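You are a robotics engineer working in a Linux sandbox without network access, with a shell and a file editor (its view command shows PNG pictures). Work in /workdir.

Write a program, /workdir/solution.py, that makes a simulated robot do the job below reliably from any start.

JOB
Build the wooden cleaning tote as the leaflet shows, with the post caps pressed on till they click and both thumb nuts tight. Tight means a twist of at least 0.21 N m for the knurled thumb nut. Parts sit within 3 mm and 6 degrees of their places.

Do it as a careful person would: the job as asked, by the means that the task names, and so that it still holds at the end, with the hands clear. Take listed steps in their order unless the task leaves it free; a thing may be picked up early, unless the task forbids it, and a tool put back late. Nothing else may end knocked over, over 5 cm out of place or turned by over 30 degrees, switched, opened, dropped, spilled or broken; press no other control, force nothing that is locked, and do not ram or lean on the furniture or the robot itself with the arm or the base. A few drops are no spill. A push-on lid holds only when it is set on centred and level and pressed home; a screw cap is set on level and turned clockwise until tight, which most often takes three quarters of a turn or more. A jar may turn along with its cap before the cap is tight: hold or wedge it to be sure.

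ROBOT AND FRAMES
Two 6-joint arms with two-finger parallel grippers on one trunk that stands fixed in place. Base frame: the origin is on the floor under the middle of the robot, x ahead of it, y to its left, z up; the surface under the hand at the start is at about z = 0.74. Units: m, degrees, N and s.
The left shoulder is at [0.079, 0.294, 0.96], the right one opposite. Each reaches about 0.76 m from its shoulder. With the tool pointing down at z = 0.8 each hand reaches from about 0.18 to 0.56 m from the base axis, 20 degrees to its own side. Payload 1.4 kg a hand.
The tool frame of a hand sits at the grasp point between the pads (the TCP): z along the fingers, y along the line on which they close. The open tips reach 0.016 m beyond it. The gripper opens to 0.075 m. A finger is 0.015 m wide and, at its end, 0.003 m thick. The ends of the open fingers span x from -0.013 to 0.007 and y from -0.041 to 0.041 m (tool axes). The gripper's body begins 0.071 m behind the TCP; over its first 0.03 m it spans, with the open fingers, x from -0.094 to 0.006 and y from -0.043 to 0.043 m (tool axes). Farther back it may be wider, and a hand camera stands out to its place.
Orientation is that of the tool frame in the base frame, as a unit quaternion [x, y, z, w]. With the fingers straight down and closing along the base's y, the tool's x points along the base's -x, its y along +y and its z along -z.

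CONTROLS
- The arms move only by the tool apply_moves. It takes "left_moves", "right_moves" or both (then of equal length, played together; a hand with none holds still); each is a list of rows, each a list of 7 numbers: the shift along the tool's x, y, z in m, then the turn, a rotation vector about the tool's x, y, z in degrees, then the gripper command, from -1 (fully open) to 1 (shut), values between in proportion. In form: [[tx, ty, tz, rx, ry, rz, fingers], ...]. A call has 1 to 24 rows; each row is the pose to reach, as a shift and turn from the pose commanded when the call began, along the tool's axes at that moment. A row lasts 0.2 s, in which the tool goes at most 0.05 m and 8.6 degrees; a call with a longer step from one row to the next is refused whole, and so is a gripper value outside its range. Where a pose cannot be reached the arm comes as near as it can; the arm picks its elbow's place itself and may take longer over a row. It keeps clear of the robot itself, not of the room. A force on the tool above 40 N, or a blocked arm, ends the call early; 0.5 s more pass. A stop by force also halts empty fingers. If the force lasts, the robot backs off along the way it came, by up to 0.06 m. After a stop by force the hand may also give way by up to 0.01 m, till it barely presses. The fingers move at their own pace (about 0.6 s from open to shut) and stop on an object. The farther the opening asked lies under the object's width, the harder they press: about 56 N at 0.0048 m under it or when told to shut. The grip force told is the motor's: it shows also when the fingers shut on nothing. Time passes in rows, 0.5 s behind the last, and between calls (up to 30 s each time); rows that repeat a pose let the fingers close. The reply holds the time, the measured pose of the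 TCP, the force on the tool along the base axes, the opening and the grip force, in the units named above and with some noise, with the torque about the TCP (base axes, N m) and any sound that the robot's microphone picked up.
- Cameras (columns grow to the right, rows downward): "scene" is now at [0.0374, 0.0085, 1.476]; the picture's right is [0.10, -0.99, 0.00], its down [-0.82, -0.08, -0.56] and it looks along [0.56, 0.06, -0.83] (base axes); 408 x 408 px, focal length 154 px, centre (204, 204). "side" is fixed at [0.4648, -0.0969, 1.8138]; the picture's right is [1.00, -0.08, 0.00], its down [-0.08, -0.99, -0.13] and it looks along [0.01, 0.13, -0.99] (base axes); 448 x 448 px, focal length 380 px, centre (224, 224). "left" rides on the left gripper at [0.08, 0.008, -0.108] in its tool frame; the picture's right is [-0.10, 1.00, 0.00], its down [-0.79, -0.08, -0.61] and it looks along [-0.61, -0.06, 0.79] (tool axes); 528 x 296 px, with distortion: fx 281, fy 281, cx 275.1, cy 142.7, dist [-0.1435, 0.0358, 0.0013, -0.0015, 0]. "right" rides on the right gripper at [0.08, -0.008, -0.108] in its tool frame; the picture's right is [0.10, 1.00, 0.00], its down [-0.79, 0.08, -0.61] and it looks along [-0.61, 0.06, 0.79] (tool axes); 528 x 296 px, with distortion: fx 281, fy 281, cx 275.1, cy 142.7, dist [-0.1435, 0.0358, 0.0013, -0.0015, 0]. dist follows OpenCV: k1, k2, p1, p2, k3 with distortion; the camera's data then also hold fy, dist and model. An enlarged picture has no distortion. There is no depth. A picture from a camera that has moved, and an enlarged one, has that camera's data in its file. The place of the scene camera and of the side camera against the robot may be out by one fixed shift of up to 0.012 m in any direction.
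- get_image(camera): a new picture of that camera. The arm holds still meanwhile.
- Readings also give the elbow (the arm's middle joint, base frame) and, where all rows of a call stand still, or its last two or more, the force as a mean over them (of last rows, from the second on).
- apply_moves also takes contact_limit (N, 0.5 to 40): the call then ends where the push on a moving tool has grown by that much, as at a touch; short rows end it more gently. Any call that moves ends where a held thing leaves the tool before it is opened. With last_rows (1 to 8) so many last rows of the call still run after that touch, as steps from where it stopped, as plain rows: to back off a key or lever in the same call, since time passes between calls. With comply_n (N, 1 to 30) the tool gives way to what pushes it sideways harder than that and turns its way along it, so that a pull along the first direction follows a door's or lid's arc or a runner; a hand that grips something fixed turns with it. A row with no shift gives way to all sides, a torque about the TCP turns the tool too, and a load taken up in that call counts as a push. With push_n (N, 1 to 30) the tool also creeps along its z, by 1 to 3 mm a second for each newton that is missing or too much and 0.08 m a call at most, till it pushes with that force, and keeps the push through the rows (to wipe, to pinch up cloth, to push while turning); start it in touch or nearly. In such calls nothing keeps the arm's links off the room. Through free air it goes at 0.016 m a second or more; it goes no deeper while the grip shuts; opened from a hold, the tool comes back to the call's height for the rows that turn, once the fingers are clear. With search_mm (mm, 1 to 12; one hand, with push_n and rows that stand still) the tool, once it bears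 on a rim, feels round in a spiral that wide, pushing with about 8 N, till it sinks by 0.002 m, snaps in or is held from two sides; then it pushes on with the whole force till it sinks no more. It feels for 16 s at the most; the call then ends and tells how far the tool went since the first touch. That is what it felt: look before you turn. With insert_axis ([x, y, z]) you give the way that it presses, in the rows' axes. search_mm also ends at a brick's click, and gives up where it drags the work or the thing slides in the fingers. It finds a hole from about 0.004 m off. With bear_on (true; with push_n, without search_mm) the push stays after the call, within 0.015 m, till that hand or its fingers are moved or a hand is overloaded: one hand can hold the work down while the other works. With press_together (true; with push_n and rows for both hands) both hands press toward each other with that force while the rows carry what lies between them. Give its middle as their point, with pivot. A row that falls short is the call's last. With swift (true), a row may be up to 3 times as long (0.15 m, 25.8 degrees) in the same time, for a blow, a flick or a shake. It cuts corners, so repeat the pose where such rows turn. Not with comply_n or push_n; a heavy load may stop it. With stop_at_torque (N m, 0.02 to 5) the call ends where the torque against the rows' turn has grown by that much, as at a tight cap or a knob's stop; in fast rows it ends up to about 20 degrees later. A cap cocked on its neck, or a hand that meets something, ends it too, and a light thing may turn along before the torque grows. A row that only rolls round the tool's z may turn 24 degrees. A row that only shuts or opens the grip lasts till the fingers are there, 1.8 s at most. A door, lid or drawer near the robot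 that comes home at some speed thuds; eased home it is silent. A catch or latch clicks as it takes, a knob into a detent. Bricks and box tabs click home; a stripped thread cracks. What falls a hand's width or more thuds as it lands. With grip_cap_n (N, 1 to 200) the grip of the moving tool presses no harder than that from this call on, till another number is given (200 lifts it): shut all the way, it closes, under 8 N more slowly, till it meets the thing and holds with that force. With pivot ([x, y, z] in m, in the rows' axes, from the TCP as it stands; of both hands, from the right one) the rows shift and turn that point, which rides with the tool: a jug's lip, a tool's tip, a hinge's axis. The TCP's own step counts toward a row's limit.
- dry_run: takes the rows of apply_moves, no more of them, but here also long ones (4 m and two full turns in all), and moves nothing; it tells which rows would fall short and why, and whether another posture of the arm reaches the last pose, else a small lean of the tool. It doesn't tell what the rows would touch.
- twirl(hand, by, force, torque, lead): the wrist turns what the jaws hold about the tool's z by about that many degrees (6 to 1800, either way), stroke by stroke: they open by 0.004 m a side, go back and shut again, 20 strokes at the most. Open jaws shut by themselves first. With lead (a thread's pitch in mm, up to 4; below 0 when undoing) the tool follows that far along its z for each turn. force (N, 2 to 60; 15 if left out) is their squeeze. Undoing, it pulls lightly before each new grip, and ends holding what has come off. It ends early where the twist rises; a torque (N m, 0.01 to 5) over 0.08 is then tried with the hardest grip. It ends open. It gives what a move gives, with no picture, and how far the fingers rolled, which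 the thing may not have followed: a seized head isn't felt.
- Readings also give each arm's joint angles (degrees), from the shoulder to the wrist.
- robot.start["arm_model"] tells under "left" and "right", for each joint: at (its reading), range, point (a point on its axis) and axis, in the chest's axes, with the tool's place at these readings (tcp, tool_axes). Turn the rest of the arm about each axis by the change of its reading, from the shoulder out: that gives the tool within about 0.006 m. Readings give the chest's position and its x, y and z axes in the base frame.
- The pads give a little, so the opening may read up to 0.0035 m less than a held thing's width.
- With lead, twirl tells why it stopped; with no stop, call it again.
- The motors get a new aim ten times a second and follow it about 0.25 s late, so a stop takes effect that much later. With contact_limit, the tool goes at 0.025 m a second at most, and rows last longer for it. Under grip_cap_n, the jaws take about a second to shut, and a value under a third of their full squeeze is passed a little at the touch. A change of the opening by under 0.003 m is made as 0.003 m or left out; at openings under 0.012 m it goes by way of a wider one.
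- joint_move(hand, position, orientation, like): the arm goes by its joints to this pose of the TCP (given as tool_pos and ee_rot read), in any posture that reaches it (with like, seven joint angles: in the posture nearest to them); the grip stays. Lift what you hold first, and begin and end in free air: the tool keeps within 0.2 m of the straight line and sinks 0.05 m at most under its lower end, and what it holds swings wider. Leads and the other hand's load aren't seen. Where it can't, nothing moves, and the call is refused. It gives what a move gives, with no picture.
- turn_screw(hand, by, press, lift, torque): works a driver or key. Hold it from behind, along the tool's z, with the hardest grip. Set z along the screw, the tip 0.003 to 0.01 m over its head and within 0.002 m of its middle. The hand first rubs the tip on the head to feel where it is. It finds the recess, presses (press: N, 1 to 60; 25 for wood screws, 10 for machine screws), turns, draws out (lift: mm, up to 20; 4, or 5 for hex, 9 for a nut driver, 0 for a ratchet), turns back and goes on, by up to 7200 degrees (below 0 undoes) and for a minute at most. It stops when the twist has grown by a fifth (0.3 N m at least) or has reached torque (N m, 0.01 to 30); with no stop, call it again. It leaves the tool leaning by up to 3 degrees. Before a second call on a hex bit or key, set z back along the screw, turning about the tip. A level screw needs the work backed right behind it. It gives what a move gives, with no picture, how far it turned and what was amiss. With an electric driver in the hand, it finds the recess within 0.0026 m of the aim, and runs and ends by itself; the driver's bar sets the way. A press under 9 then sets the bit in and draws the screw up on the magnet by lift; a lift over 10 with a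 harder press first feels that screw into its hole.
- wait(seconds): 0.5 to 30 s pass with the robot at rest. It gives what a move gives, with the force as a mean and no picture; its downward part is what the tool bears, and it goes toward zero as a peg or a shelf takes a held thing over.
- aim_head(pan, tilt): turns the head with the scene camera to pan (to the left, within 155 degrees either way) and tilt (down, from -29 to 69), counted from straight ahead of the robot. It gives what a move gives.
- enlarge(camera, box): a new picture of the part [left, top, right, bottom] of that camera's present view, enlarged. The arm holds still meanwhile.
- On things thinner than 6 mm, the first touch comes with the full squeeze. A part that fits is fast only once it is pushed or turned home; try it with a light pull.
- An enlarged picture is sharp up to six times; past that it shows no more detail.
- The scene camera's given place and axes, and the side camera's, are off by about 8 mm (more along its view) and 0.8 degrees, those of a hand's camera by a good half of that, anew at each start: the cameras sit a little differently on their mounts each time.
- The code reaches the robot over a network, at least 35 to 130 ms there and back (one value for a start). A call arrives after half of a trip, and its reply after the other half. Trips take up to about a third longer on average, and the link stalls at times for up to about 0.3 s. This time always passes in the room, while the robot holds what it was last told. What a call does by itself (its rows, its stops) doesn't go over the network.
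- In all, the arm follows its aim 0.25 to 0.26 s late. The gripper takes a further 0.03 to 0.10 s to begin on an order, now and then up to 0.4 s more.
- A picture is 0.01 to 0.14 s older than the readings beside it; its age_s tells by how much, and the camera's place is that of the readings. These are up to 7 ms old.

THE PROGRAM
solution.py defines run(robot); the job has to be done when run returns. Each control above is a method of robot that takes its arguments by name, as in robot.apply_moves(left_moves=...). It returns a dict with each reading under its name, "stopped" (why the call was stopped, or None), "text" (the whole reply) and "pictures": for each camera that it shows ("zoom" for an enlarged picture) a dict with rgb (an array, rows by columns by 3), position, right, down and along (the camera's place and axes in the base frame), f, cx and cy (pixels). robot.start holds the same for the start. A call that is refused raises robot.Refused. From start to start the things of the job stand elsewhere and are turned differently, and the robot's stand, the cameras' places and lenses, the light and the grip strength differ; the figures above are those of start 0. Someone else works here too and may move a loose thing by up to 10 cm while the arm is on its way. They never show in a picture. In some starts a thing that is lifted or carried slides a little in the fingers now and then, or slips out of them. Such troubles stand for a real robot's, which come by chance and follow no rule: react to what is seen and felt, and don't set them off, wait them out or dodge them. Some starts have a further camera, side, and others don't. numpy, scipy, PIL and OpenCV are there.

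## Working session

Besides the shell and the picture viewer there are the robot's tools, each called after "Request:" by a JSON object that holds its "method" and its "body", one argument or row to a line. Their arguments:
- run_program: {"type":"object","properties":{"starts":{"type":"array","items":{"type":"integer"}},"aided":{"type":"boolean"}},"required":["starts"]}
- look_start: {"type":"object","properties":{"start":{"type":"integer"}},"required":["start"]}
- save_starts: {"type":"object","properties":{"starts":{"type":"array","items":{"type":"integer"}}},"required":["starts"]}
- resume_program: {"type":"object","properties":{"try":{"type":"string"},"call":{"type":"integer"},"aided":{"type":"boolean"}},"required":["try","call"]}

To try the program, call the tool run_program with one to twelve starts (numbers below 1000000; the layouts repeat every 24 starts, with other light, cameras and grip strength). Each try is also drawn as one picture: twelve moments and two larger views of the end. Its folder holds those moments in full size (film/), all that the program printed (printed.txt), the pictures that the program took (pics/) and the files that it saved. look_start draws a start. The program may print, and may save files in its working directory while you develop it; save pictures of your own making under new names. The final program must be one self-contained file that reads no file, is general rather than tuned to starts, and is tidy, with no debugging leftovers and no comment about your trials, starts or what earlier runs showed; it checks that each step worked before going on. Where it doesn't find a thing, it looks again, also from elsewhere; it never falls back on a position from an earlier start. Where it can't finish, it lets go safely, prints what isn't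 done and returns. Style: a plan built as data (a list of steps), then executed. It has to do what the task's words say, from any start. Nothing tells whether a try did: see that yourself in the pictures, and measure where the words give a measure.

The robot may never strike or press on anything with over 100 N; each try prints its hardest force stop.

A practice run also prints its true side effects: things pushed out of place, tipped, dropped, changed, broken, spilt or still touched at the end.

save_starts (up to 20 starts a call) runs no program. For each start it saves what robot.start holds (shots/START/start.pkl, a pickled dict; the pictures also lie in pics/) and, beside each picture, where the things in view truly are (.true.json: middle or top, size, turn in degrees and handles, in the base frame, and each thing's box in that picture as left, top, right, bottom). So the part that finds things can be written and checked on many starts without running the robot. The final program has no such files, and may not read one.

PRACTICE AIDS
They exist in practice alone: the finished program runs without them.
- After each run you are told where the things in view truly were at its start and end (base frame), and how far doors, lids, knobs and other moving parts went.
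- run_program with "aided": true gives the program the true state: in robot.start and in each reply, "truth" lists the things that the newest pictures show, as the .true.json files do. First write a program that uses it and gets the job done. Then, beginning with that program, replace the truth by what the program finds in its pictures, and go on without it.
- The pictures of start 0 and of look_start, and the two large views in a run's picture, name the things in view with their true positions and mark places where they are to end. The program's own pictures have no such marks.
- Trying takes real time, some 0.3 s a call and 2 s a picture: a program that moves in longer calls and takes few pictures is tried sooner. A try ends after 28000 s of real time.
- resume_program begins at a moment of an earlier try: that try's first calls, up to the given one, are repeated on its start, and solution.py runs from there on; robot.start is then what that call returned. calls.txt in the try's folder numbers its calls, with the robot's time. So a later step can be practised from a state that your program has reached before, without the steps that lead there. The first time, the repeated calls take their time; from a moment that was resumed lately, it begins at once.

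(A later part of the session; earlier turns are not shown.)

```bash
cd /workdir && wc -l src/* && cat src/60_choose*
```

```text
   131 src/00_head.py
    65 src/10_kin.py
   242 src/20_shapes.py
   227 src/30_vision.py
   117 src/35_filter.py
   311 src/38_world.py
   139 src/40_space.py
   186 src/50_arm.py
   426 src/60_choose.py
   429 src/70_job.py
   302 src/75_insert.py
    68 src/80_plan.py
  2643 total
# ----------------------------------------------------------------- choices

def hold(tilt, pad, lowest):
    """The tool's pose on a part: a point (x, z) of the pads on the part's axis, the fingertips at a height."""
    T = pointing(np.zeros(3), 0, tilt * DEG) @ shift(-pad[0] * MM, 0, -pad[1] * MM)
    tips = apply(T, np.array([(7, 0, 16), (-4, 0, 15)]) * MM)
    return raised(T, lowest * MM - tips[:, 2].min())


def turns(count):
    return turn("z", np.arange(count) * 2 * np.pi / count)


def tilt_cost(holds):
    return (np.arccos(np.clip(-holds[:, 2, 2], -1, 1)) / (30 * DEG)) ** 2


def rolls(kind, rim):
    """Holds, with their landings, that move an overturned cap or nut as it lies or roll it towards upright.

    The hand cannot lean through a full quarter turn over the table, so the part tips the last degrees by itself.
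    """
    rests = [rest.T for rest in KINDS[kind].rests]
    for after, before in zip(rests, rests[1:]):
        rolled = raised(after, 1.2 * MM) @ turn("y", 9 * DEG)
        for yaw, tilt, landing in ((0, -36, rolled), (180, 45, rolled), (0, 0, before)):
            grasp = pose(rot=before[:3, :3].T) @ pointing(np.zeros(3), yaw * DEG, tilt * DEG) @ shift(-MM, 0, -10 * MM)
            yield raised(grasp, rim * MM), inverse(rests[0]) @ landing


class Handling:
    """How a kind of part is taken and put in.  Sizes are given in mm.

    The first `exact` holds serve for assembly, the rest for moving it about; each has a landing, the pose
    in which it sets the part down as seen from the upright one.  Entry is the height over its seat at which
    the part meets its opening, release the greatest at which it may be let go.
    """

    def __init__(self, width, opening, lift, entry, release, symmetry, two_sided, holds, exact, rolling=()):
        self.width, self.opening, self.lift, self.entry, self.release = np.array(
            [width, opening, lift, entry, release]) * MM
        self.turns = turns(symmetry)
        self.alike = np.concatenate([self.turns, self.turns @ turn("x", np.pi)]) if two_sided else self.turns
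        self.holds, self.landings = np.swapaxes([(T, np.eye(4)) for T in holds] + list(rolling), 0, 1)
        self.exact = exact


TILTS = (0, 15, -15, 30, -28, 42)
# Tilts, and places along a panel from which the hand's camera still sees its lower corner.
PANEL_HOLDS = ((0, -8), (8, -10), (15, -16), (30, -25), (-15, 0), (-30, 0))
HANDLING = {
    "post": Handling(24, 46, 50, 87, 8, 4, True, [hold(t, (-3, 2), 12) for t in (0, 15, 30, -15)]
                     + [hold(t, (1, 9), 16) for t in (45, 60, -30, -45)], 4),
    "panel": Handling(4, 24, 85, 75, 52, 2, False,
                      [shift(x * MM) @ hold(t, (-3, 2), 13) for t, x in PANEL_HOLDS], 6),
    "cap": Handling(28, 50, 45, 7, 7, 24, False, [hold(t, (0, 9), -8) for t in TILTS], 2, rolls("cap", -2)),
    "nut": Handling(28, 50, 45, 9.5, 8, 24, False, [hold(t, (0, 9), -5) for t in TILTS], 2, rolls("nut", 1.5)),
    "bar": Handling(26, 48, 45, 25, 8, 2, True,
                    [shift(x) @ hold(t, (0, 9), -4.5) for x in (0, -0.04, 0.04, -0.06) for t in TILTS], 3),
}
PILLAR_OPENING, RAIL_OPENING = 0.04, 0.029
# From this height over its grasp the hand looks at a thing.
HOVER = 0.045
# How much the fingers open to let go where there is little room.
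SLACK = 0.016
STROKE_STEP, SHORTEST_STROKE = 7.5 * DEG, 6
DEAD_END = 12
# Turns of the tool about its pads, for parts that it cannot meet squarely; they turn along as the fingers shut.
SKEWS = np.array([shift(z=9 * MM) @ turn("x", a * DEG) @ turn("z", b * DEG) @ shift(z=-9 * MM)
                  for a in (0, -13, 13) for b in (0, -13, 13)])

# A way to carry a part: its grasp (the tool in the part's frame) and the hold that this amounts to.
Carry = namedtuple("Carry", "cost arm thing grasp hold")
NO_CARRY = Carry(np.inf, None, None, None, None)
# A way to move a fixture: its grasp, the poses that it passes, and the loose parts in its way.
Haul = namedtuple("Haul", "cost arm grasp path blockers")


def outline(shape, T):
    """Points round the area that a shape covers, seen from above; T may be a stack of poses."""
    (x0, y0, _), (x1, y1, _) = shape.bounds()
    corners = np.array([(x0, y0, 0), (x1, y0, 0), (x1, y1, 0), (x0, y1, 0)])
    return apply(T, np.linspace(corners, np.roll(corners, -1, 0), 8, endpoint=False).reshape(-1, 3))[..., :2]


class Ground:
    """A map of the distance to the nearest of some convex areas, and to the table's edge if that is given."""

    CORNER, CELL = np.array([0.0, -0.8]), 2 * MM

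    def __init__(self, areas, table_edges=None):
        free = np.ones((800, 450), np.uint8)
        if table_edges is not None:
            places = np.stack(np.meshgrid(np.arange(450), np.arange(800)), -1) * self.CELL + self.CORNER
            free[(places @ table_edges[:, :2].T + table_edges[:, 2]).max(-1) > 0.02] = 0
        for points in areas:
            cv2.fillConvexPoly(free, cv2.convexHull(self.cells(points.reshape(-1, 2))), 0)
        self.distances = cv2.distanceTransform(free, cv2.DIST_L2, 5) * self.CELL

    def cells(self, points):
        return np.round((points - self.CORNER) / self.CELL).astype(np.int32)

    def clearance(self, points):
        """The least distance over the last but one axis of the points."""
        cells = np.clip(self.cells(points), 0, (449, 799))
        return self.distances[cells[..., 1], cells[..., 0]].min(-1)


def grid(xs, ys, yaws):
    """Poses on the table, by place and heading."""
    x, y = np.meshgrid(xs, ys)
    return shift(x.reshape(-1, 1), y.reshape(-1, 1)) @ turn("z", np.asarray(yaws))


class Planner:
    """Chooses arms, grasps and places by the effort that they take.

    Areas in `reserved` are kept free, and grasps in `setbacks` have failed before.
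    """

    def __init__(self, world, arms):
        self.world, self.arms = world, arms
        self.reserved, self.setbacks = [], []

    @contextmanager
    def keeping_free(self, area):
        self.reserved.append(area)
        try:
            yield
        finally:
            self.reserved.pop()

    def qualms(self, side, T):
        """A cost for each earlier failure of an arm at about these tool poses; the third rules them out."""
        count = sum((norm(T[..., :3, 3] - U[:3, 3]) < 0.012) & ((T * U)[..., :3, :3].sum((-1, -2)) > 2.85)
                    for failed, U in self.setbacks if failed == side)
        return np.where(count < 3, 1.5 * count, np.inf)

    def dead_end(self, message):
        """The trouble of having nothing left to try; the grasps that have failed then get another chance."""
        self.setbacks.clear()
        return Trouble(message)

    def loose(self, kind=None, colour=None):
        """The known parts that are still to be put in; one whose colour has not been seen may have any."""
        return [t for t in self.world.things if t.kind in HANDLING and t.known() and t.parent is not self.world.base
                and kind in (None, t.kind) and (colour is None or t.colour in (None, colour))]

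    def strewn(self):
        return [part for part in self.loose() if part.parent is self.world.table]

    def picks(self, arm, thing, skews=SKEWS[:1], where=None, but=(), extra=()):
        """For each hold the least effort of taking a part, best with the camera on it, and the grasp for that.

        The part may be thought elsewhere, some things away, and extra (shape, pose) obstacles there.
        """
        way, where = HANDLING[thing.kind], self.world.squared(thing) if where is None else where
        T = where @ way.alike[:, None] @ way.holds[:, None, None] @ skews
        square = np.broadcast_to((np.abs(T[..., :1, 2, 1]) < 0.12) & (T[..., :1, 2, 2] < -0.4), T.shape[:3])
        tips = apply(T, np.vstack(finger_points(FINGER_BACK[1:2], way.opening)) * MM)[..., 2].min(-1)
        T = raised(T, np.maximum(self.world.table.world()[2, 3] + 2.2 * MM - tips, 0))
        space = Space(self.world, arm.tool, way.opening, but=[thing, *but])
        space.obstacles += extra
        cost = np.full(square.shape, np.inf)
        cost[square] = space.effort(T[square], np.array([0, 0.2, 0.5, 1]) * way.lift)
        ok = np.isfinite(cost)
        cost[ok] += 4 * space.hides(where[:3, 3], (raised(T[ok], HOVER) @ arm.mount)[:, :3, 3])
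        cost = (cost + self.qualms(arm.side, T) + 12 * norm(skews[:, :3, :3] - np.eye(3)).sum(1)).reshape(len(T), -1)
        best = T.reshape(len(T), -1, 4, 4)[np.arange(len(T)), cost.argmin(1)]
        return cost.min(1) + tilt_cost(way.holds) + 15 * np.abs(way.holds[:, 0, 3]), inverse(where) @ best

    def easiest_pick(self, part, **supposing):
        options = [Carry(cost, arm, part, grasp, None) for arm in self.arms
                   for cost, grasp in zip(*self.picks(arm, part, SKEWS, **supposing))]
        return min(options, key=lambda carry: carry.cost)

    def hemmed_in(self, seats):
        """The parts that would be hard to get at beside the finished tote."""
        base, parts = self.world.base, self.strewn()
        tote = [(KINDS[seat.kind].shape, base.world() @ seat.T) for seat in seats]
        near = [part for part in parts if norm(part.world()[:2, 3] - base.world()[:2, 3]) < 0.33]
        return [part for part in near if self.easiest_pick(part, but=parts, extra=tote).cost
                > 0.7 + self.easiest_pick(part, but=[*parts, base, *self.world.children(base)]).cost]

    def hindrance(self, part):
        """The thing that has to make way for a part to be taken, if any helps, and the area that the hand needs."""
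        base, place = self.world.base, part.world()[:2, 3]
        near = sorted((t for t in self.strewn() if t is not part and norm(t.world()[:2, 3] - place) < 0.2),
                      key=lambda t: norm(t.world()[:2, 3] - place))
        tote = [base, *self.world.children(base)]
        for groups in ([[t] for t in near], [near, tote], [near + tote]):
            options = [(self.easiest_pick(part, but=group), group[0]) for group in groups if group]
            carry, thing = min(options, key=lambda option: option[0].cost, default=(NO_CARRY, None))
            if np.isfinite(carry.cost):
                space = carry.arm.space(HANDLING[part.kind].opening)
                centres = space.centres(backward(carry.arm.side, part.world() @ carry.grasp))
                return thing, centres[centres[:, 2] < TABLE_Z + 0.2, :2]
        return None, None

    def placings(self, arm, seat, holds, part=None):
        """For each hold the least effort of putting a part in its seat, and the turn in the seat for that."""
        way = HANDLING[seat.kind]
        place, grasps = self.world.fixture(seat).world() @ seat.T, way.turns[None] @ holds[:, None]
        space, top = Space(self.world, arm.tool, way.width + np.array([0, SLACK]), but=[part]), way.entry + 0.025
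        cost = np.maximum(space.effort(place @ grasps, np.linspace(way.release, top, 4), 0.012),
                          np.min([space.reach(place @ offsets[0] @ grasps, [top]) for offsets in seat.ways_in], 0) / 2)
        cost += np.minimum(space.effort(place @ grasps, [8 * MM], 0.012), 1)
        if seat.kind == "nut":
            spans = np.array([[len(self.stroke(arm, seat, T))] for T in holds])
            cost += np.where(spans < SHORTEST_STROKE, np.inf, 0.4 * np.maximum(2 * SHORTEST_STROKE - spans, 0))
        return cost.min(1), way.turns[cost.argmin(1)]

    def seat_costs(self, arm, seat):
        way = HANDLING[seat.kind]
        return np.r_[self.placings(arm, seat, way.holds[:way.exact])[0], np.full(len(way.holds) - way.exact, np.inf)]

    def carry(self, seat, parts):
        """The easiest way to bring one of some parts straight to a seat."""
        found = [NO_CARRY]
        for arm in self.arms:
            placing = self.seat_costs(arm, seat)
            for thing in parts if np.isfinite(placing).any() else ():
                picking, grasps = self.picks(arm, thing)
                k = np.argmin(picking + placing)
                found.append(Carry(picking[k] + placing[k], arm, thing, grasps[k], HANDLING[seat.kind].holds[k]))
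        return min(found, key=lambda carry: carry.cost)

    def spots(self, thing):
        """Free poses on the table for a part, by place and by twelve headings, and a cost for their lack of room."""
        others = [footprint(t) for t in self.world.things if t.known() and t is not thing and t.kind != "stand"
                  and not isinstance(t.parent, Tool)]
        ground = Ground(others + self.reserved, self.world.table_edges)
        T = grid(np.arange(0.27, 0.59, 0.02), np.arange(-0.56, 0.57, 0.025), np.arange(12) * 30 * DEG)
        room = ground.clearance(outline(thing.shape, T))
        cost = np.where(room > 0.022, 2 * np.maximum(1 - room / 0.06, 0) ** 2, np.inf)
        some = np.isfinite(cost).any(1)
        return self.world.table.world() @ T[some] @ KINDS[thing.kind].rests[0].T, cost[some]

    def going_on(self, thing, spot, later):
        """The effort of taking a part on from where it comes to rest; `later` has each arm's further cost by hold."""
        rest = nearest_rest(thing.kind, spot)
        where = self.world.table.world() @ planar(spot @ inverse(rest.T)) @ rest.T
        upright = rest is KINDS[thing.kind].rests[0]
        return min(DEAD_END, *((self.picks(arm, thing, where=where)[0] + (later[arm] if upright else 0)).min()
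                               for arm in self.arms))

    def ferry(self, thing, seat=None, held=None):
        """A way to set a part on a free spot from which it can go on to a seat, and its pose there."""
        way = HANDLING[thing.kind]
        spots, spot_costs = self.spots(thing)
        onward, later, options = np.full(spot_costs.shape, np.inf), {}, []
        for arm in self.arms:
            space = arm.space(way.opening, [thing])
            reach = np.array([space.reach(spots @ T, (0, way.lift)) for T in way.landings @ way.holds])
            later[arm] = self.seat_costs(arm, seat) if seat else np.where(np.arange(len(reach)) < way.exact, 0, np.inf)
            onward = np.minimum(onward, (reach + (later[arm] + tilt_cost(way.holds))[:, None, None]).min(0))
            if held is None:
                options += [(Carry(cost, arm, thing, grasp, T), landing, costs) for cost, grasp, T, landing, costs
                            in zip(*self.picks(arm, thing, SKEWS), way.holds, way.landings, reach) if np.isfinite(cost)]
            elif held is arm:
                T = inverse(thing.T)
                landing = way.landings[(way.holds * T)[:, :3, :3].sum((1, 2)).argmax()]
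                options.append((Carry(0, arm, thing, T, T), landing, space.reach(spots @ landing @ T, (0, way.lift))))
        step = max(1, 12 // len(way.turns))
        onward = np.minimum(np.min([np.roll(onward, k, 1) for k in range(0, 12, step)], 0), DEAD_END)
        spot_costs = spot_costs + 2 * norm(spots[..., :2, 3] - thing.world()[:2, 3])
        guesses = np.array([carry.cost + costs for carry, _, costs in options] + [spot_costs + np.inf])
        guesses += spot_costs + onward
        best, best_spot = NO_CARRY, None
        for _ in range(40):
            k, *at = np.unravel_index(guesses.argmin(), guesses.shape)
            if guesses.min() >= best.cost - 0.2:
                break
            carry, spot = options[k][0], spots[tuple(at)] @ options[k][1]
            space = Space(self.world, carry.arm.tool, way.opening, but=[thing])
            setting = space.effort((spot @ carry.hold)[None], (0, way.lift / 2, way.lift))[0]
            going_on = self.going_on(thing, spot, later)
            cost = carry.cost + spot_costs[tuple(at)] + setting + going_on
            if cost < best.cost:
                best, best_spot = carry._replace(cost=cost), spot
            around = norm(spots[:, 0, :2, 3] - spot[:2, 3]) < 0.04
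            guesses[:, around] += min(max(going_on - onward[tuple(at)], 0), 1)
            guesses[k, around, at[1]] += 1
        return best, best_spot

    def share_out(self, seat, panels):
        """The panel for a seat that leaves the others easy to put in: not every seat allows the hold for a far one."""
        seats = [seat] + [other for other in SEATS if other.colour == seat.colour and other is not seat
                          and not self.world.occupant(other)][:len(panels) - 1]
        costs = [[min(self.carry(each, [panel]).cost, DEAD_END) ** 2 for panel in panels] for each in seats]
        return panels[linear_sum_assignment(costs)[1][0]]

    def supply(self, seat, parts):
        """The easiest way to get one of some parts to a seat: a carry, and a spot if it goes by way of one."""
        if seat.kind == "panel":
            return self.carry(seat, [self.share_out(seat, parts)]), None
        options = [(self.carry(seat, parts), None)]
        if options[0][0].cost > 2:
            options += [self.ferry(part, seat) for part in parts]
        return min(options, key=lambda option: option[0].cost + 0.8 * (option[1] is not None))

    def haul(self, fixture, goal, grasps, opening, handle=None):
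        """The easiest way to move the base or the rack along the table to a goal."""
        world, start = self.world, fixture.world()
        path = np.array([between(start, goal, share) for share in np.linspace(0, 1, 9)])
        fixed = [t for t in world.things if t.known() and t.kind in ("base", "rack", "leaflet") and t is not fixture]
        swept = outline(fixture.shape, path)
        room = Ground([footprint(t) for t in fixed]).clearance(swept)
        if room.min() < min(0.02, room[0] - 3 * MM, room[-1] - 3 * MM) or room[1:].min() <= 0:
            return Haul(np.inf, None, None, path, [])
        lane, here = Ground([swept[k:k + 2] for k in range(8)]), Ground(swept[:1])
        blockers = [t for t in self.strewn()
                    if lane.clearance(footprint(t)) < np.clip(here.clearance(footprint(t)) - 3 * MM, MM, 0.018)]
        found = []
        for arm in self.arms:
            space = arm.space(opening, [handle])
            cost = np.max([space.reach(T @ grasps, (0, 0.04)) for T in path[::2]], 0) + tilt_cost(grasps)
            cost += self.qualms(arm.side, start @ grasps)
            easy = np.argsort(cost)[:12]
            cost = cost[easy] + space.effort(start @ grasps[easy], (0, 0.02, 0.04, 0.06), 0.01)
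            found.append(Haul(cost.min() / 2 + 1.5 * len(blockers), arm, grasps[easy[cost.argmin()]], path, blockers))
        return min(found, key=lambda haul: haul.cost)

    def best_haul(self, fixture, goals, costs, *how):
        """Tries the goals from the cheapest on, while a better sum may still come."""
        best = Haul(np.inf, None, None, None, [])
        for k in np.argsort(costs)[:150]:
            if costs[k] >= best.cost:
                break
            haul = self.haul(fixture, goals[k], *how)
            if haul.cost + costs[k] < best.cost:
                best = haul._replace(cost=haul.cost + costs[k])
        if best.arm is None:
            raise self.dead_end(f"there is no way to move the {fixture.kind}")
        return best

    def reach_costs(self, arm, kind, poses, heights, seat=None):
        """The least strain of holding a part at each of some poses; over a seat, the base must leave the hand room."""
        way, hand = HANDLING[kind], hand_balls(arm.side, HANDLING[kind].width)
        grasps = (way.turns[::1 + len(way.turns) // 20, None] @ way.holds[:way.exact]).reshape(-1, 4, 4)
        costs = tilt_cost(grasps)
        if seat:
            centres = apply(raised(seat.T @ grasps, way.release), hand[:, :3])
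            costs += cramped(np.array([(self.world.base.shape.distance(c) - hand[:, 3]).min() for c in centres]), 0.012)
        return (arm.space().reach(poses[:, None] @ grasps, heights) + costs).min(1)

    def work_costs(self, poses, seats):
        """How hard it is to fill the seats with the base at each of some poses."""
        total = np.zeros(len(poses))
        for seat in reversed(seats):
            ok, way, costs = np.isfinite(total), HANDLING[seat.kind], []
            parts = np.array([t.world() for t in self.loose(seat.kind, seat.colour)]).reshape(-1, 4, 4)
            for arm in self.arms:
                away = np.isinf(self.reach_costs(arm, seat.kind, parts, (0,))).mean() if len(parts) else 0
                fetching = (np.inf if away > 0.8 else 8 * away) if seat.kind == "panel" else away
                placing = self.reach_costs(arm, seat.kind, poses[ok] @ seat.T, (0, way.entry + 0.03), seat)
                costs.append(fetching + placing)
            total[ok] += np.min(costs, 0)
        return total

    def base_haul(self, seats):
        """How to bring the base to where the arms can work on it; None if it stands well."""
        world, start = self.world, self.world.base.world()
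        goals = world.table.world() @ grid(np.arange(0.32, 0.5, 0.015), np.arange(-0.22, 0.23, 0.02),
                                           heading(start) + np.arange(-90, 91, 15) * DEG).reshape(-1, 4, 4)
        fixed = [footprint(t) for t in world.things if t.known() and t.kind in ("rack", "leaflet")]
        room = Ground(fixed + self.reserved, world.table_edges).clearance(outline(world.base.shape, goals))
        goals, room = goals[room > 0.022], room[room > 0.022]
        costs = self.work_costs(goals, seats) + 3 * np.maximum(1 - room / 0.05, 0) ** 2
        costs += 3 * norm(goals[:, :2, 3] - start[:2, 3]) + 0.5 * np.abs(wrap(heading(goals) - heading(start)))
        grasps = np.concatenate([shift(x * MM, y * MM) @ turns(12) @ hold(tilt, (-3, 2), 124)
                                 for x, y in MIDDLES for tilt in (0, 15, 30, 45, 60)])
        haul = self.best_haul(world.base, goals, costs, grasps, PILLAR_OPENING)
        in_the_way = Ground(self.reserved[1:]).clearance(outline(world.base.shape, start)) < 0.015
        return haul if in_the_way or haul.cost + 1 < self.work_costs(start[None], seats)[0] else None

    def rack_haul(self, seat=None):
        """How to move the rack by one of its panels; None if all are within reach, in a hold that a seat allows."""
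        rack, way = self.world.rack, HANDLING["panel"]
        panels, start = self.world.children(rack), rack.world()
        moves = grid(np.arange(-0.2, 0.06, 0.0125), np.arange(-0.08, 0.081, 0.02), np.arange(-10, 11, 10) * DEG)
        goals = (shift(*start[:3, 3]) @ moves @ pose(rot=start[:3, :3])).reshape(-1, 4, 4)
        goals = np.concatenate([start[None], goals])
        costs = np.min([np.max([self.reach_costs(arm, "panel", goals @ panel.seat, (0, way.lift + 0.01), seat)
                                for panel in panels], 0) for arm in self.arms], 0)
        nearest = np.min([(goals @ panel.seat)[:, 0, 3] for panel in panels], 0)
        costs += 150 * np.maximum(0.238 - nearest, 0)
        if costs[0] < 2:
            return None, None
        room = Ground([], self.world.table_edges).clearance(np.clip(outline(rack.shape, goals), (0.27, -1), (0.58, 1)))
        costs = np.where(room > 0.015, costs + 12 * norm(goals[:, :2, 3] - start[:2, 3]), np.inf)
        costs += 3 * np.abs(wrap(heading(goals) - heading(start)))
        handle = min(panels, key=lambda panel: abs(panel.world()[0, 3] - 0.29))
        grasps = (handle.T @ way.turns[:, None] @ way.holds).reshape(-1, 4, 4)
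        return self.best_haul(rack, goals, costs, grasps, way.opening, handle), handle

    def rack_return(self, home):
        """How to push the empty rack back to where it stood, by a pair of its rails."""
        steps = np.arange(-2, 3) * 0.0125
        moves = grid(steps, steps, np.arange(-8, 9, 8) * DEG).reshape(-1, 4, 4)
        costs = 100 * norm(moves[:, :2, 3]) + 3 * np.abs(heading(moves))
        goals = shift(*home[:3, 3]) @ moves @ pose(rot=home[:3, :3])
        grasps = np.concatenate([shift(0, y * MM) @ turns(2) @ hold(tilt, (0, 9), 15)
                                 for y in RACK_SLOTS for tilt in TILTS[:5]])
        return self.best_haul(self.world.rack, goals, costs, grasps, RAIL_OPENING)

    def stroke(self, arm, seat, hold):
        """The longest run of clockwise turns about a nut's seat that an arm can make with a hold."""
        base, way, offsets = self.world.base, HANDLING["nut"], turns(round(2 * np.pi / STROKE_STEP))[::-1]
        T = base.world() @ seat.T @ offsets @ hold
        space = Space(self.world, arm.tool, way.opening, but=[base, arm.load(), *self.world.children(base)])
        easy, open_above = space.effort(T, (0, way.entry)) < 1.5, space.effort(T, [way.entry + 0.025]) < 3
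        spans = [np.roll(easy, -k).argmin() * open_above[k] for k in range(len(T))]
        return np.roll(offsets, -np.argmax(spans), 0)[:max(spans)]

    def views(self, arm, point):
        """Tool poses from which the hand's camera sees a point, with their effort."""
        T = np.concatenate([pointing(point, np.arange(24) * 15 * DEG, tilt * DEG)
                            @ shift(distance * np.sin(angle) - 0.08, 0, 0.108 - distance * np.cos(angle))
                            for tilt in (-20, 0, 15, 30) for distance in (0.27, 0.34) for angle in (0.35, 0.55)])
        cost = arm.space(FULL_GAP).effort(T, wanted=0.06) + 20 * np.maximum(TABLE_Z + 0.16 - T[:, 2, 3], 0)
        back = inverse(self.world.stand.world())
        cost[STAND.hides((back @ T @ arm.mount)[:, :3, 3], apply(back, point), 0.01)] = np.inf
        return T[cost < 2.5], cost[cost < 2.5]
```

```bash
cd /workdir && cat src/70_job.py
```

```text
# ------------------------------------------------------------------ skills

PAD = np.array([[0, 0, 8 * MM]])
SEATED = spread((0.6, 0.6, 4), (0.7, 0.7, 2))
IN_GRIP, FROM_SLOT = spread((1.5, 0.3, 1.5), (0.7, 2, 0.7)), spread((1.2, 0.3, 0.6), (0.7, 0.4, 0.7))
LOOK_AROUND = [(x, y) for y in (0.09, 0.27, 0.45) for x in (0.25, 0.48)]


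class Job:
    """The skills that the steps of the plan call for."""

    def __init__(self, robot):
        self.robot, self.world = robot, World()
        self.arms = [Arm(robot, self.world, side) for side in SIDES]
        self.planner = Planner(self.world, self.arms)
        self.rack_home, self.tries_left, self.misses = None, 0, Counter()

    def use(self, arm):
        """Parks every arm but one."""
        for other in self.arms:
            if other is not arm:
                other.park()

    def holder(self):
        return next((arm for arm in self.arms if arm.load()), None)

    # -- looking

    def survey(self):
        """Checks what is known and looks for what is not, with the head's camera."""
        world, lens = self.world, self.robot.start["pictures"]["scene"]
        self.use(None)
        if world.head is None:
            self.robot.aim_head(pan=0, tilt=61)
        boxes = [np.add((u, v, u, v), (-0.235, -0.235, 0.235, 0.235)) * lens["f"] + lens["cx"]
                 for v in (-0.17, 0.15) for u in (-0.6, -0.2, 0.2, 0.6)]
        data = stitch([self.robot.enlarge(camera="scene", box=[round(v) for v in box])["pictures"]["zoom"]
                       for box in boxes])
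        world.head = world.head or Camera(world.belief, world.floor, camera_pose(data), spread((6, 6, 9), 0.6))
        picture = Picture(data, world.head)
        if world.table_edges is None:
            world.map_table(picture)
            world.find_stand(picture)
        for thing in world.children(world.table):
            world.track(picture, thing)
        world.find_lost(picture)
        for panel in world.children(world.rack) if world.rack.known() else ():
            world.observe(picture, panel, slacks=[IN_SLOT])
        if not world.base.known():
            raise Trouble("the base is not to be seen")

    def calibrate(self):
        """Each hand's camera looks at its fingers, and at the base from postures that differ widely."""
        base = self.world.base
        for arm in self.arms:
            self.use(arm)
            views, costs = self.planner.views(arm, base.world()[:3, 3] + 0.04 * UP)
            postures, apart = backward(arm.side, views), np.full(len(views), 1.5)
            for k in range(5):
                best = np.argmax(apart - 0.3 * costs)
                apart = np.minimum(apart, norm(postures - postures[best]))
                arm.travel(views[best])
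                if k == 0:
                    arm.find_fingers()
                if not self.world.track(arm.look(), base) and not base.known():
                    raise Trouble("the base is not where it was")

    def look_around(self):
        """Searches the table with the hands' cameras while anything is missing."""
        for arm, (x, y) in itertools.product(sorted(self.arms, key=lambda arm: arm.parked), LOOK_AROUND):
            if not self.world.missing():
                return
            views, costs = self.planner.views(arm, np.array([x, y * SIDES[arm.side], TABLE_Z]))
            if len(views):
                self.use(arm)
                arm.travel(views[np.argmin(costs + RANDOM.random(len(costs)))])
                lost = self.world.missing()
                self.world.find_lost(arm.look())
                for thing in lost:
                    if thing.known() and not self.seen_from_aside(arm, thing):
                        thing.parent = None

    def seen_from_aside(self, arm, thing):
        return any(self.world.track(arm.look(), thing) for _ in self.side_views(arm, thing) if thing.known())

    def inspect(self, arm, thing):
        """Makes sure of a thing under the hand, from elsewhere if it is hidden here, and of its neighbours.

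        At every second miss it counts as lost; at the others the rack does, whose slots are easily mistaken.
        """
        world, place = self.world, thing.world()[:3, 3]
        picture = arm.look()
        root = thing if thing.parent is world.table else thing.parent
        near = [t for t in world.children(world.table) if t.kind != "leaflet" and t is not root
                and norm(t.world()[:3, 3] - place) < 0.1 + t.shape.ball()[1]]
        if False in [world.track(picture, t) for t in [root] + near]:
            raise Trouble("something has been moved")
        if thing.kind in HANDLING:
            picture, colour = arm.look(place, thing.shape.ball()[1] + 0.02), thing.colour
            screened = root is thing and world.fit(picture, thing).share() < 0.5
            if len(KINDS[thing.kind].rests) > 2 and not screened and world.turned_over(picture, thing):
                raise Misjudged(f"the {thing.kind} lies the other way round")
            seen = world.observe(picture, thing, slacks=[IN_SLOT] if root is world.rack else [])
            if screened and not seen:
                hover, seen = arm.tool.world(), self.seen_from_aside(arm, thing)
                if seen:
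                    arm.travel(hover)
            if not seen or colour not in (None, thing.colour):
                self.misses[thing] += 1
                if self.misses[thing] % 2 and root is world.rack:
                    root.parent = None
                elif self.misses[thing] % 2 == 0 and not seen:
                    thing.parent = None
                raise Trouble(f"the {thing.kind} is not as it was seen before")

    def check_load(self, arm, picture=None):
        """Measures how the part sits in the fingers."""
        part = arm.load()
        if not arm.holds(HANDLING[part.kind].width):
            raise Trouble(f"the {part.kind} is not in the fingers")
        picture = picture or arm.look(part.world()[:3, 3], part.shape.ball()[1] + 0.01)
        axes = adjoint(inverse(part.T))
        creep, slide, knock = [axes @ spread((across, 0.1, along), (deg / 10, deg, deg / 10)) @ axes.T
                               for across, along, deg in ((0.3, 0.3, 0.3), (0.8, 5, 2), (6, 7, 12))]
        slide += spread((0, 0, 3), 0)
        part.loosen(creep)
        tiers = [[slide], [knock]] if part.kind == "panel" else [[slide, knock]]
        if all(self.world.observe(picture, part, slacks=slacks) is False for slacks in tiers):
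            raise Unclear(f"the {part.kind} cannot be made out in the fingers")

    def side_views(self, arm, part):
        """Takes the hand's camera to places that see a part from its side, the nearest first."""
        views, costs = self.planner.views(arm, part.world()[:3, 3])
        eyes = apply(inverse(part.world()), (views @ arm.mount)[:, :3, 3])
        costs += norm(backward(arm.side, views) - arm.tool.q) - 8 * np.minimum(np.abs(eyes[:, 1]) / norm(eyes), 0.55)
        for _ in range(min(3, len(views))):
            best = costs.argmin()
            costs += 3 * (norm(eyes - eyes[best]) < 0.15)
            arm.travel(views[best])
            yield

    def check_seat(self, arm, part, above=0.0):
        """Makes sure that a part sits in its seat; if not, it counts as loose or as lost."""
        world, expected, found = self.world, part.T, False
        for _ in itertools.chain([] if part.kind == "panel" else [None], self.side_views(arm, part)):
            picture = arm.look(part.world()[:3, 3], part.shape.ball()[1] + 0.05)
            slacks = [spread((1, 1, HANDLING[part.kind].release / MM / 2), 2)]
            if world.observe(picture, part.parent, True) and world.observe(picture, part, slacks=slacks):
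                off = part.T[:3, 3] - part.seat[:3, 3]
                if norm(off[:2]) < 3 * MM and -2.5 * MM < off[2] < above + 2.5 * MM:
                    return
                found = off[2] > 0
                if not found:
                    part.attach(part.parent, expected, SEATED)
        world.unseat(part)
        part.parent = part.parent if found else None
        raise Trouble(f"the {part.kind} is not in its seat")

    # -- taking and setting down

    def seize(self, arm, thing, grasp, opening, colour=None):
        """Goes to a thing, looks at it and shuts the fingers on it; the planner shuns that grasp from then on."""
        self.use(arm)
        arm.opening = opening
        planned = self.world.squared(thing) @ grasp
        self.planner.setbacks.append((arm.side, planned))
        arm.travel(raised(planned, HOVER))
        self.inspect(arm, thing)
        T = self.world.squared(thing) @ grasp
        if colour not in (None, thing.colour):
            raise Misjudged(f"the {thing.kind} is not {colour}")
        if norm(T[:3, 3] - planned[:3, 3]) > 0.012 or norm(to_twist(inverse(T) @ planned)[3:]) > 10 * DEG:
            raise Misjudged(f"the {thing.kind} stands otherwise than was thought")
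        arm.settle(raised(T, HOVER - 5 * MM), PAD, 2.5 * MM, 6 * MM)
        arm.glide(raised(T, 1.5 * MM), GENTLE)
        if not arm.settle(T, PAD, 1.2 * MM, 1.2 * MM, 5) and norm(arm.miss(T, PAD)).max() > 5 * MM:
            raise Trouble(f"the fingers do not get to the {thing.kind}")
        arm.grip(0)

    def take(self, carry, colour=None):
        world, arm, part, way = self.world, carry.arm, carry.thing, HANDLING[carry.thing.kind]
        self.seize(arm, part, carry.grasp, way.opening, colour)
        picture, shelved = arm.look(part.world()[:3, 3], part.shape.ball()[1] + 0.01), part.parent is world.rack
        doubt = FROM_SLOT if shelved and world.observe(picture, world.rack, True) else IN_GRIP
        start, before = arm.tool.world(), part.T
        off = to_twist(inverse(start) @ part.world() @ carry.grasp) * (1, 0, 1, 0, 1, 0)
        skew = min(map(to_twist, carry.hold @ inverse(carry.grasp) @ way.alike), key=norm)
        part.attach(arm.tool, from_twist(off) @ inverse(carry.hold), doubt + np.outer(skew, skew))
        self.check_load(arm, picture)
        if shelved:
            arm.rise(0.03, GENTLE)
            if world.observe(arm.look(), world.rack, True) is False:
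                arm.glide(raised(start, -3 * MM), GENTLE)
                part.attach(world.rack, before, IN_SLOT)
                raise Trouble("the panel sticks in the rack")
        arm.rise(start[2, 3] - arm.tool.world()[2, 3] + max(way.lift, way.entry) + 5 * MM)
        self.check_load(arm)

    def let_go(self, arm, opening):
        arm.grip(opening)
        arm.rise(HOVER + 5 * MM)

    def put_down(self, arm, spot):
        """Sets the held part down on a free spot of the table."""
        part = arm.load()
        way = HANDLING[part.kind]
        if spot is None:
            raise Trouble(f"there is no free spot for the {part.kind}")
        arm.travel(raised(spot, way.lift) @ inverse(part.T))
        with suppress(Unclear):
            self.check_load(arm)
        T, foot = spot @ inverse(part.T), apply(part.T, part.shape.bounds()[0][None] * UP)
        arm.glide(raised(T, 8 * MM))
        arm.settle(raised(T, 6 * MM), np.vstack([PAD, foot]), 2 * MM, 3 * MM, 3)
        arm.follow([raised(arm.command, -arm.miss(T, foot)[0, 2] - 4 * MM)], GENTLE)
        self.world.set_down(part, part.world(), 2, 3)
        self.let_go(arm, way.opening)
        if self.world.track(arm.look(spot[:3, 3], part.shape.ball()[1] + 0.025), part) is False:
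            raise Trouble(f"the {part.kind} did not stay where it was set down")

    def empty_hand(self, seat=None, shelve=True):
        """A held panel goes back into the rack, any other part onto the table."""
        arm = self.holder()
        if arm and arm.load().kind == "panel" and shelve:
            slots = [slot for slot in SLOTS if not self.world.occupant(slot)]
            holds = inverse(arm.load().T)[None]
            Shelving(self, arm, min(slots, key=lambda slot: self.planner.placings(arm, slot, holds)[0][0])).run()
        elif arm:
            self.use(arm)
            onward = seat if seat and seat.kind == arm.load().kind else None
            self.put_down(arm, self.planner.ferry(arm.load(), onward, arm)[1])

    def move_aside(self, part, depth=0):
        """Sets a part on a free spot, after moving whatever keeps the hand from it."""
        carry, spot = self.planner.ferry(part)
        if spot is None:
            self.make_way(part, depth)
            return self.move_aside(part, depth + 1)
        self.take(carry)
        self.put_down(carry.arm, spot)

    def make_way(self, part, depth=0):
        thing, area = self.planner.hindrance(part)
        if thing is None or depth > 3:
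            self.world.forget(part)
            raise self.planner.dead_end(f"there is no way to get at a {part.kind}")
        with self.planner.keeping_free(area):
            if thing is self.world.base:
                self.bring_base(SEATS)
            else:
                self.move_aside(thing, depth + 1)

    def lay_out(self, seats):
        self.empty_hand()
        hemmed_in = self.planner.hemmed_in(seats)
        for part in sorted(hemmed_in, key=lambda part: self.planner.easiest_pick(part).cost):
            self.move_aside(part)
        if hemmed_in:
            self.bring_base(seats)

    def haul(self, fixture, haul, opening, handle=None):
        """Clears the way for the base or the rack and moves it."""
        arm = haul.arm
        with self.planner.keeping_free(outline(fixture.shape, haul.path)):
            self.empty_hand()
            for part in haul.blockers:
                self.move_aside(part)
        self.seize(arm, handle or fixture, inverse(handle.T) @ haul.grasp if handle else haul.grasp, opening)
        self.drag(arm, fixture, haul.path[1:])
        self.let_go(arm, opening)
        self.world.set_down(fixture, fixture.world(), 3, 2)
        if not self.world.track(arm.look(), fixture):
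            fixture.parent = None
            raise Trouble(f"the {fixture.kind} is not where it was set down")

    def drag(self, arm, fixture, path):
        """Leads a gripped fixture through some poses, watching it: it trails the hand and may turn in the fingers."""
        world, start = self.world, arm.tool.world()
        lead = raised(start, 4 * MM if fixture is world.base else 0)
        arm.settle(lead, PAD, 4 * MM, 1.5 * MM, 5)
        attitude, sag, level = inverse(planar(start)) @ start, arm.command @ inverse(arm.aim(lead)), lead[2, 3]
        try:
            for goal in path:
                for _ in range(4):
                    now, tool = planar(fixture.world()), arm.tool.world()
                    lead = raised(planar(goal) @ inverse(now) @ lead, level - tool[2, 3])
                    if np.isinf(arm.space().reach(lead)) or norm(lead[:3, 3] - tool[:3, 3]) > 0.09:
                        raise Trouble(f"the {fixture.kind} has to be gripped anew")
                    arm.follow([sag @ arm.aim(lead)], STEADY)
                    world.set_down(fixture, planar(arm.tool.world()) @ inverse(planar(tool)) @ now, 4, 3)
                    fixture.loosen(spread(1.5, 1))
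                    if world.track(arm.look(), fixture) is False:
                        raise Trouble(f"the {fixture.kind} does not come along")
                    if norm(outline(fixture.shape, fixture.world()) - outline(fixture.shape, goal)).max() < 0.015:
                        break
                else:
                    raise Trouble(f"the {fixture.kind} sticks")
        finally:
            # With the pull still on, the hand would spring forward as it opens.
            arm.follow([sag @ arm.aim(planar(arm.tool.world()) @ attitude)], GENTLE)

    def draw_rack_near(self, seat=None):
        if not self.world.rack.known():
            raise Trouble("the rack is not to be seen")
        if self.rack_home is None:
            self.rack_home = self.world.rack.world()
            self.planner.reserved = [footprint(self.world.rack)]
        haul, handle = self.planner.rack_haul(seat)
        if haul:
            self.haul(self.world.rack, haul, HANDLING["panel"].opening, handle)

    def put_rack_back(self):
        def astray():
            off = inverse(self.rack_home) @ self.world.rack.world()
            return norm(off[:2, 3]) > 0.036 or abs(wrap(heading(off), np.pi)) > 15 * DEG

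        if astray():
            self.haul(self.world.rack, self.planner.rack_return(self.rack_home), RAIL_OPENING)
        if astray():
            raise Trouble("the rack is not back in its place")

    def bring_base(self, seats):
        haul = self.planner.base_haul([seat for seat in seats if not self.world.occupant(seat)])
        if haul:
            self.haul(self.world.base, haul, PILLAR_OPENING)

    # -- putting in

    def candidates(self, seat):
        """The parts that may go into a seat, the nearest first; only one, if that has stuck on its way in."""
        place, loose = (self.world.base.world() @ seat.T)[:2, 3], self.planner.loose
        if not loose(seat.kind, seat.colour) and all(thing.kind != seat.kind for thing in self.world.missing()):
            for part in loose(seat.kind):
                part.colour = None
        parts = sorted(loose(seat.kind, seat.colour), key=lambda t: norm(t.world()[:2, 3] - place))
        if not parts:
            raise Trouble(f"no {seat.name} is to be seen")
        return parts[:1] if norm(parts[0].world()[:2, 3] - place) < 0.01 else parts

    def fetch(self, seat):
        """Takes a part for a seat, by way of a free spot if no arm can well bring one straight there."""
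        self.tries_left = 0
        if all(np.isinf(self.planner.seat_costs(arm, seat)).all() for arm in self.arms):
            self.bring_base(SEATS)
        carry, spot = self.planner.supply(seat, self.candidates(seat))
        if np.isinf(carry.cost):
            if seat.kind == "panel":
                self.draw_rack_near(DIVIDER)
                self.bring_base(SEATS)
            else:
                self.make_way(self.candidates(seat)[0])
            carry, spot = self.planner.supply(seat, self.candidates(seat))
        for _ in range(4):
            if spot is None:
                break
            self.take(carry)
            self.put_down(carry.arm, spot)
            if carry.thing.rest is KINDS[seat.kind].rests[0]:
                carry, spot = self.planner.carry(seat, self.candidates(seat)), None
            else:
                carry, spot = self.planner.ferry(carry.thing, seat)
        if np.isinf(carry.cost) or spot is not None:
            raise self.planner.dead_end(f"no {seat.kind} can be brought to its place")
        self.tries_left = 2
        self.take(carry, seat.colour)

    def suits(self, arm, seat):
        """Whether the part that an arm holds can go into a seat as it is held."""
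        return (arm.load() in self.planner.loose(seat.kind, seat.colour)
                and np.isfinite(self.planner.placings(arm, seat, inverse(arm.load().T)[None])[0][0]))

    def install(self, seat):
        """Puts a part in; one that has twice not gone in is set down and gripped anew."""
        arm = self.holder()
        if self.world.occupant(seat):
            return self.check_seat(min(self.arms, key=lambda arm: arm.parked), self.world.occupant(seat))
        if arm and not (self.tries_left and self.suits(arm, seat)):
            self.tries_left = 1
            self.empty_hand(seat)
        if not self.holder():
            self.fetch(seat)
        self.tries_left -= 1
        INSERTIONS.get(seat.kind, Insertion)(self, self.holder(), seat).run()

    def tighten(self, seat):
        if not self.world.occupant(seat):
            self.install(seat)
        Tightening(self, seat).run()

    # -- after trouble

    def lose(self, part):
        """A part that has left the fingers right over a slot or a seat is looked for there first."""
        world, place = self.world, part.world()[:2, 3]
        part.parent = None
        for seat in SLOTS + SEATS:
            over = norm((world.fixture(seat).world() @ seat.T)[:2, 3] - place) < 5 * MM
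            if over and seat.kind == part.kind and not world.occupant(seat):
                part.seat = seat.T
                part.attach(world.fixture(seat), raised(seat.T, 5 * MM * (seat.kind in ("cap", "nut"))), SEATED)
                if seat.kind == "cap":
                    world.unseat(part)

    def back_off(self):
        """Lifts the hands clear; a part that is well in the fingers stays there."""
        for arm in self.arms:
            if not arm.parked:
                part = arm.load()
                if part and not arm.holds(HANDLING[part.kind].width):
                    self.lose(part)
                if arm.opening == 0 and not arm.load():
                    arm.grip(arm.gap() + SLACK)
                arm.rise(np.clip(TABLE_Z + 0.24 - arm.tool.world()[2, 3], 0, 0.15))

    def recover(self):
        """Backs off, checks the whole table and finds again whatever has gone missing."""
        self.back_off()
        self.survey()
        self.look_around()

    def open_hands(self):
        """Lets go of what can be neither put in nor put away."""
        for arm in self.arms:
            if arm.opening == 0:
                for part in self.world.children(arm.tool):
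                    part.parent = None
                self.let_go(arm, arm.gap() + SLACK)
```

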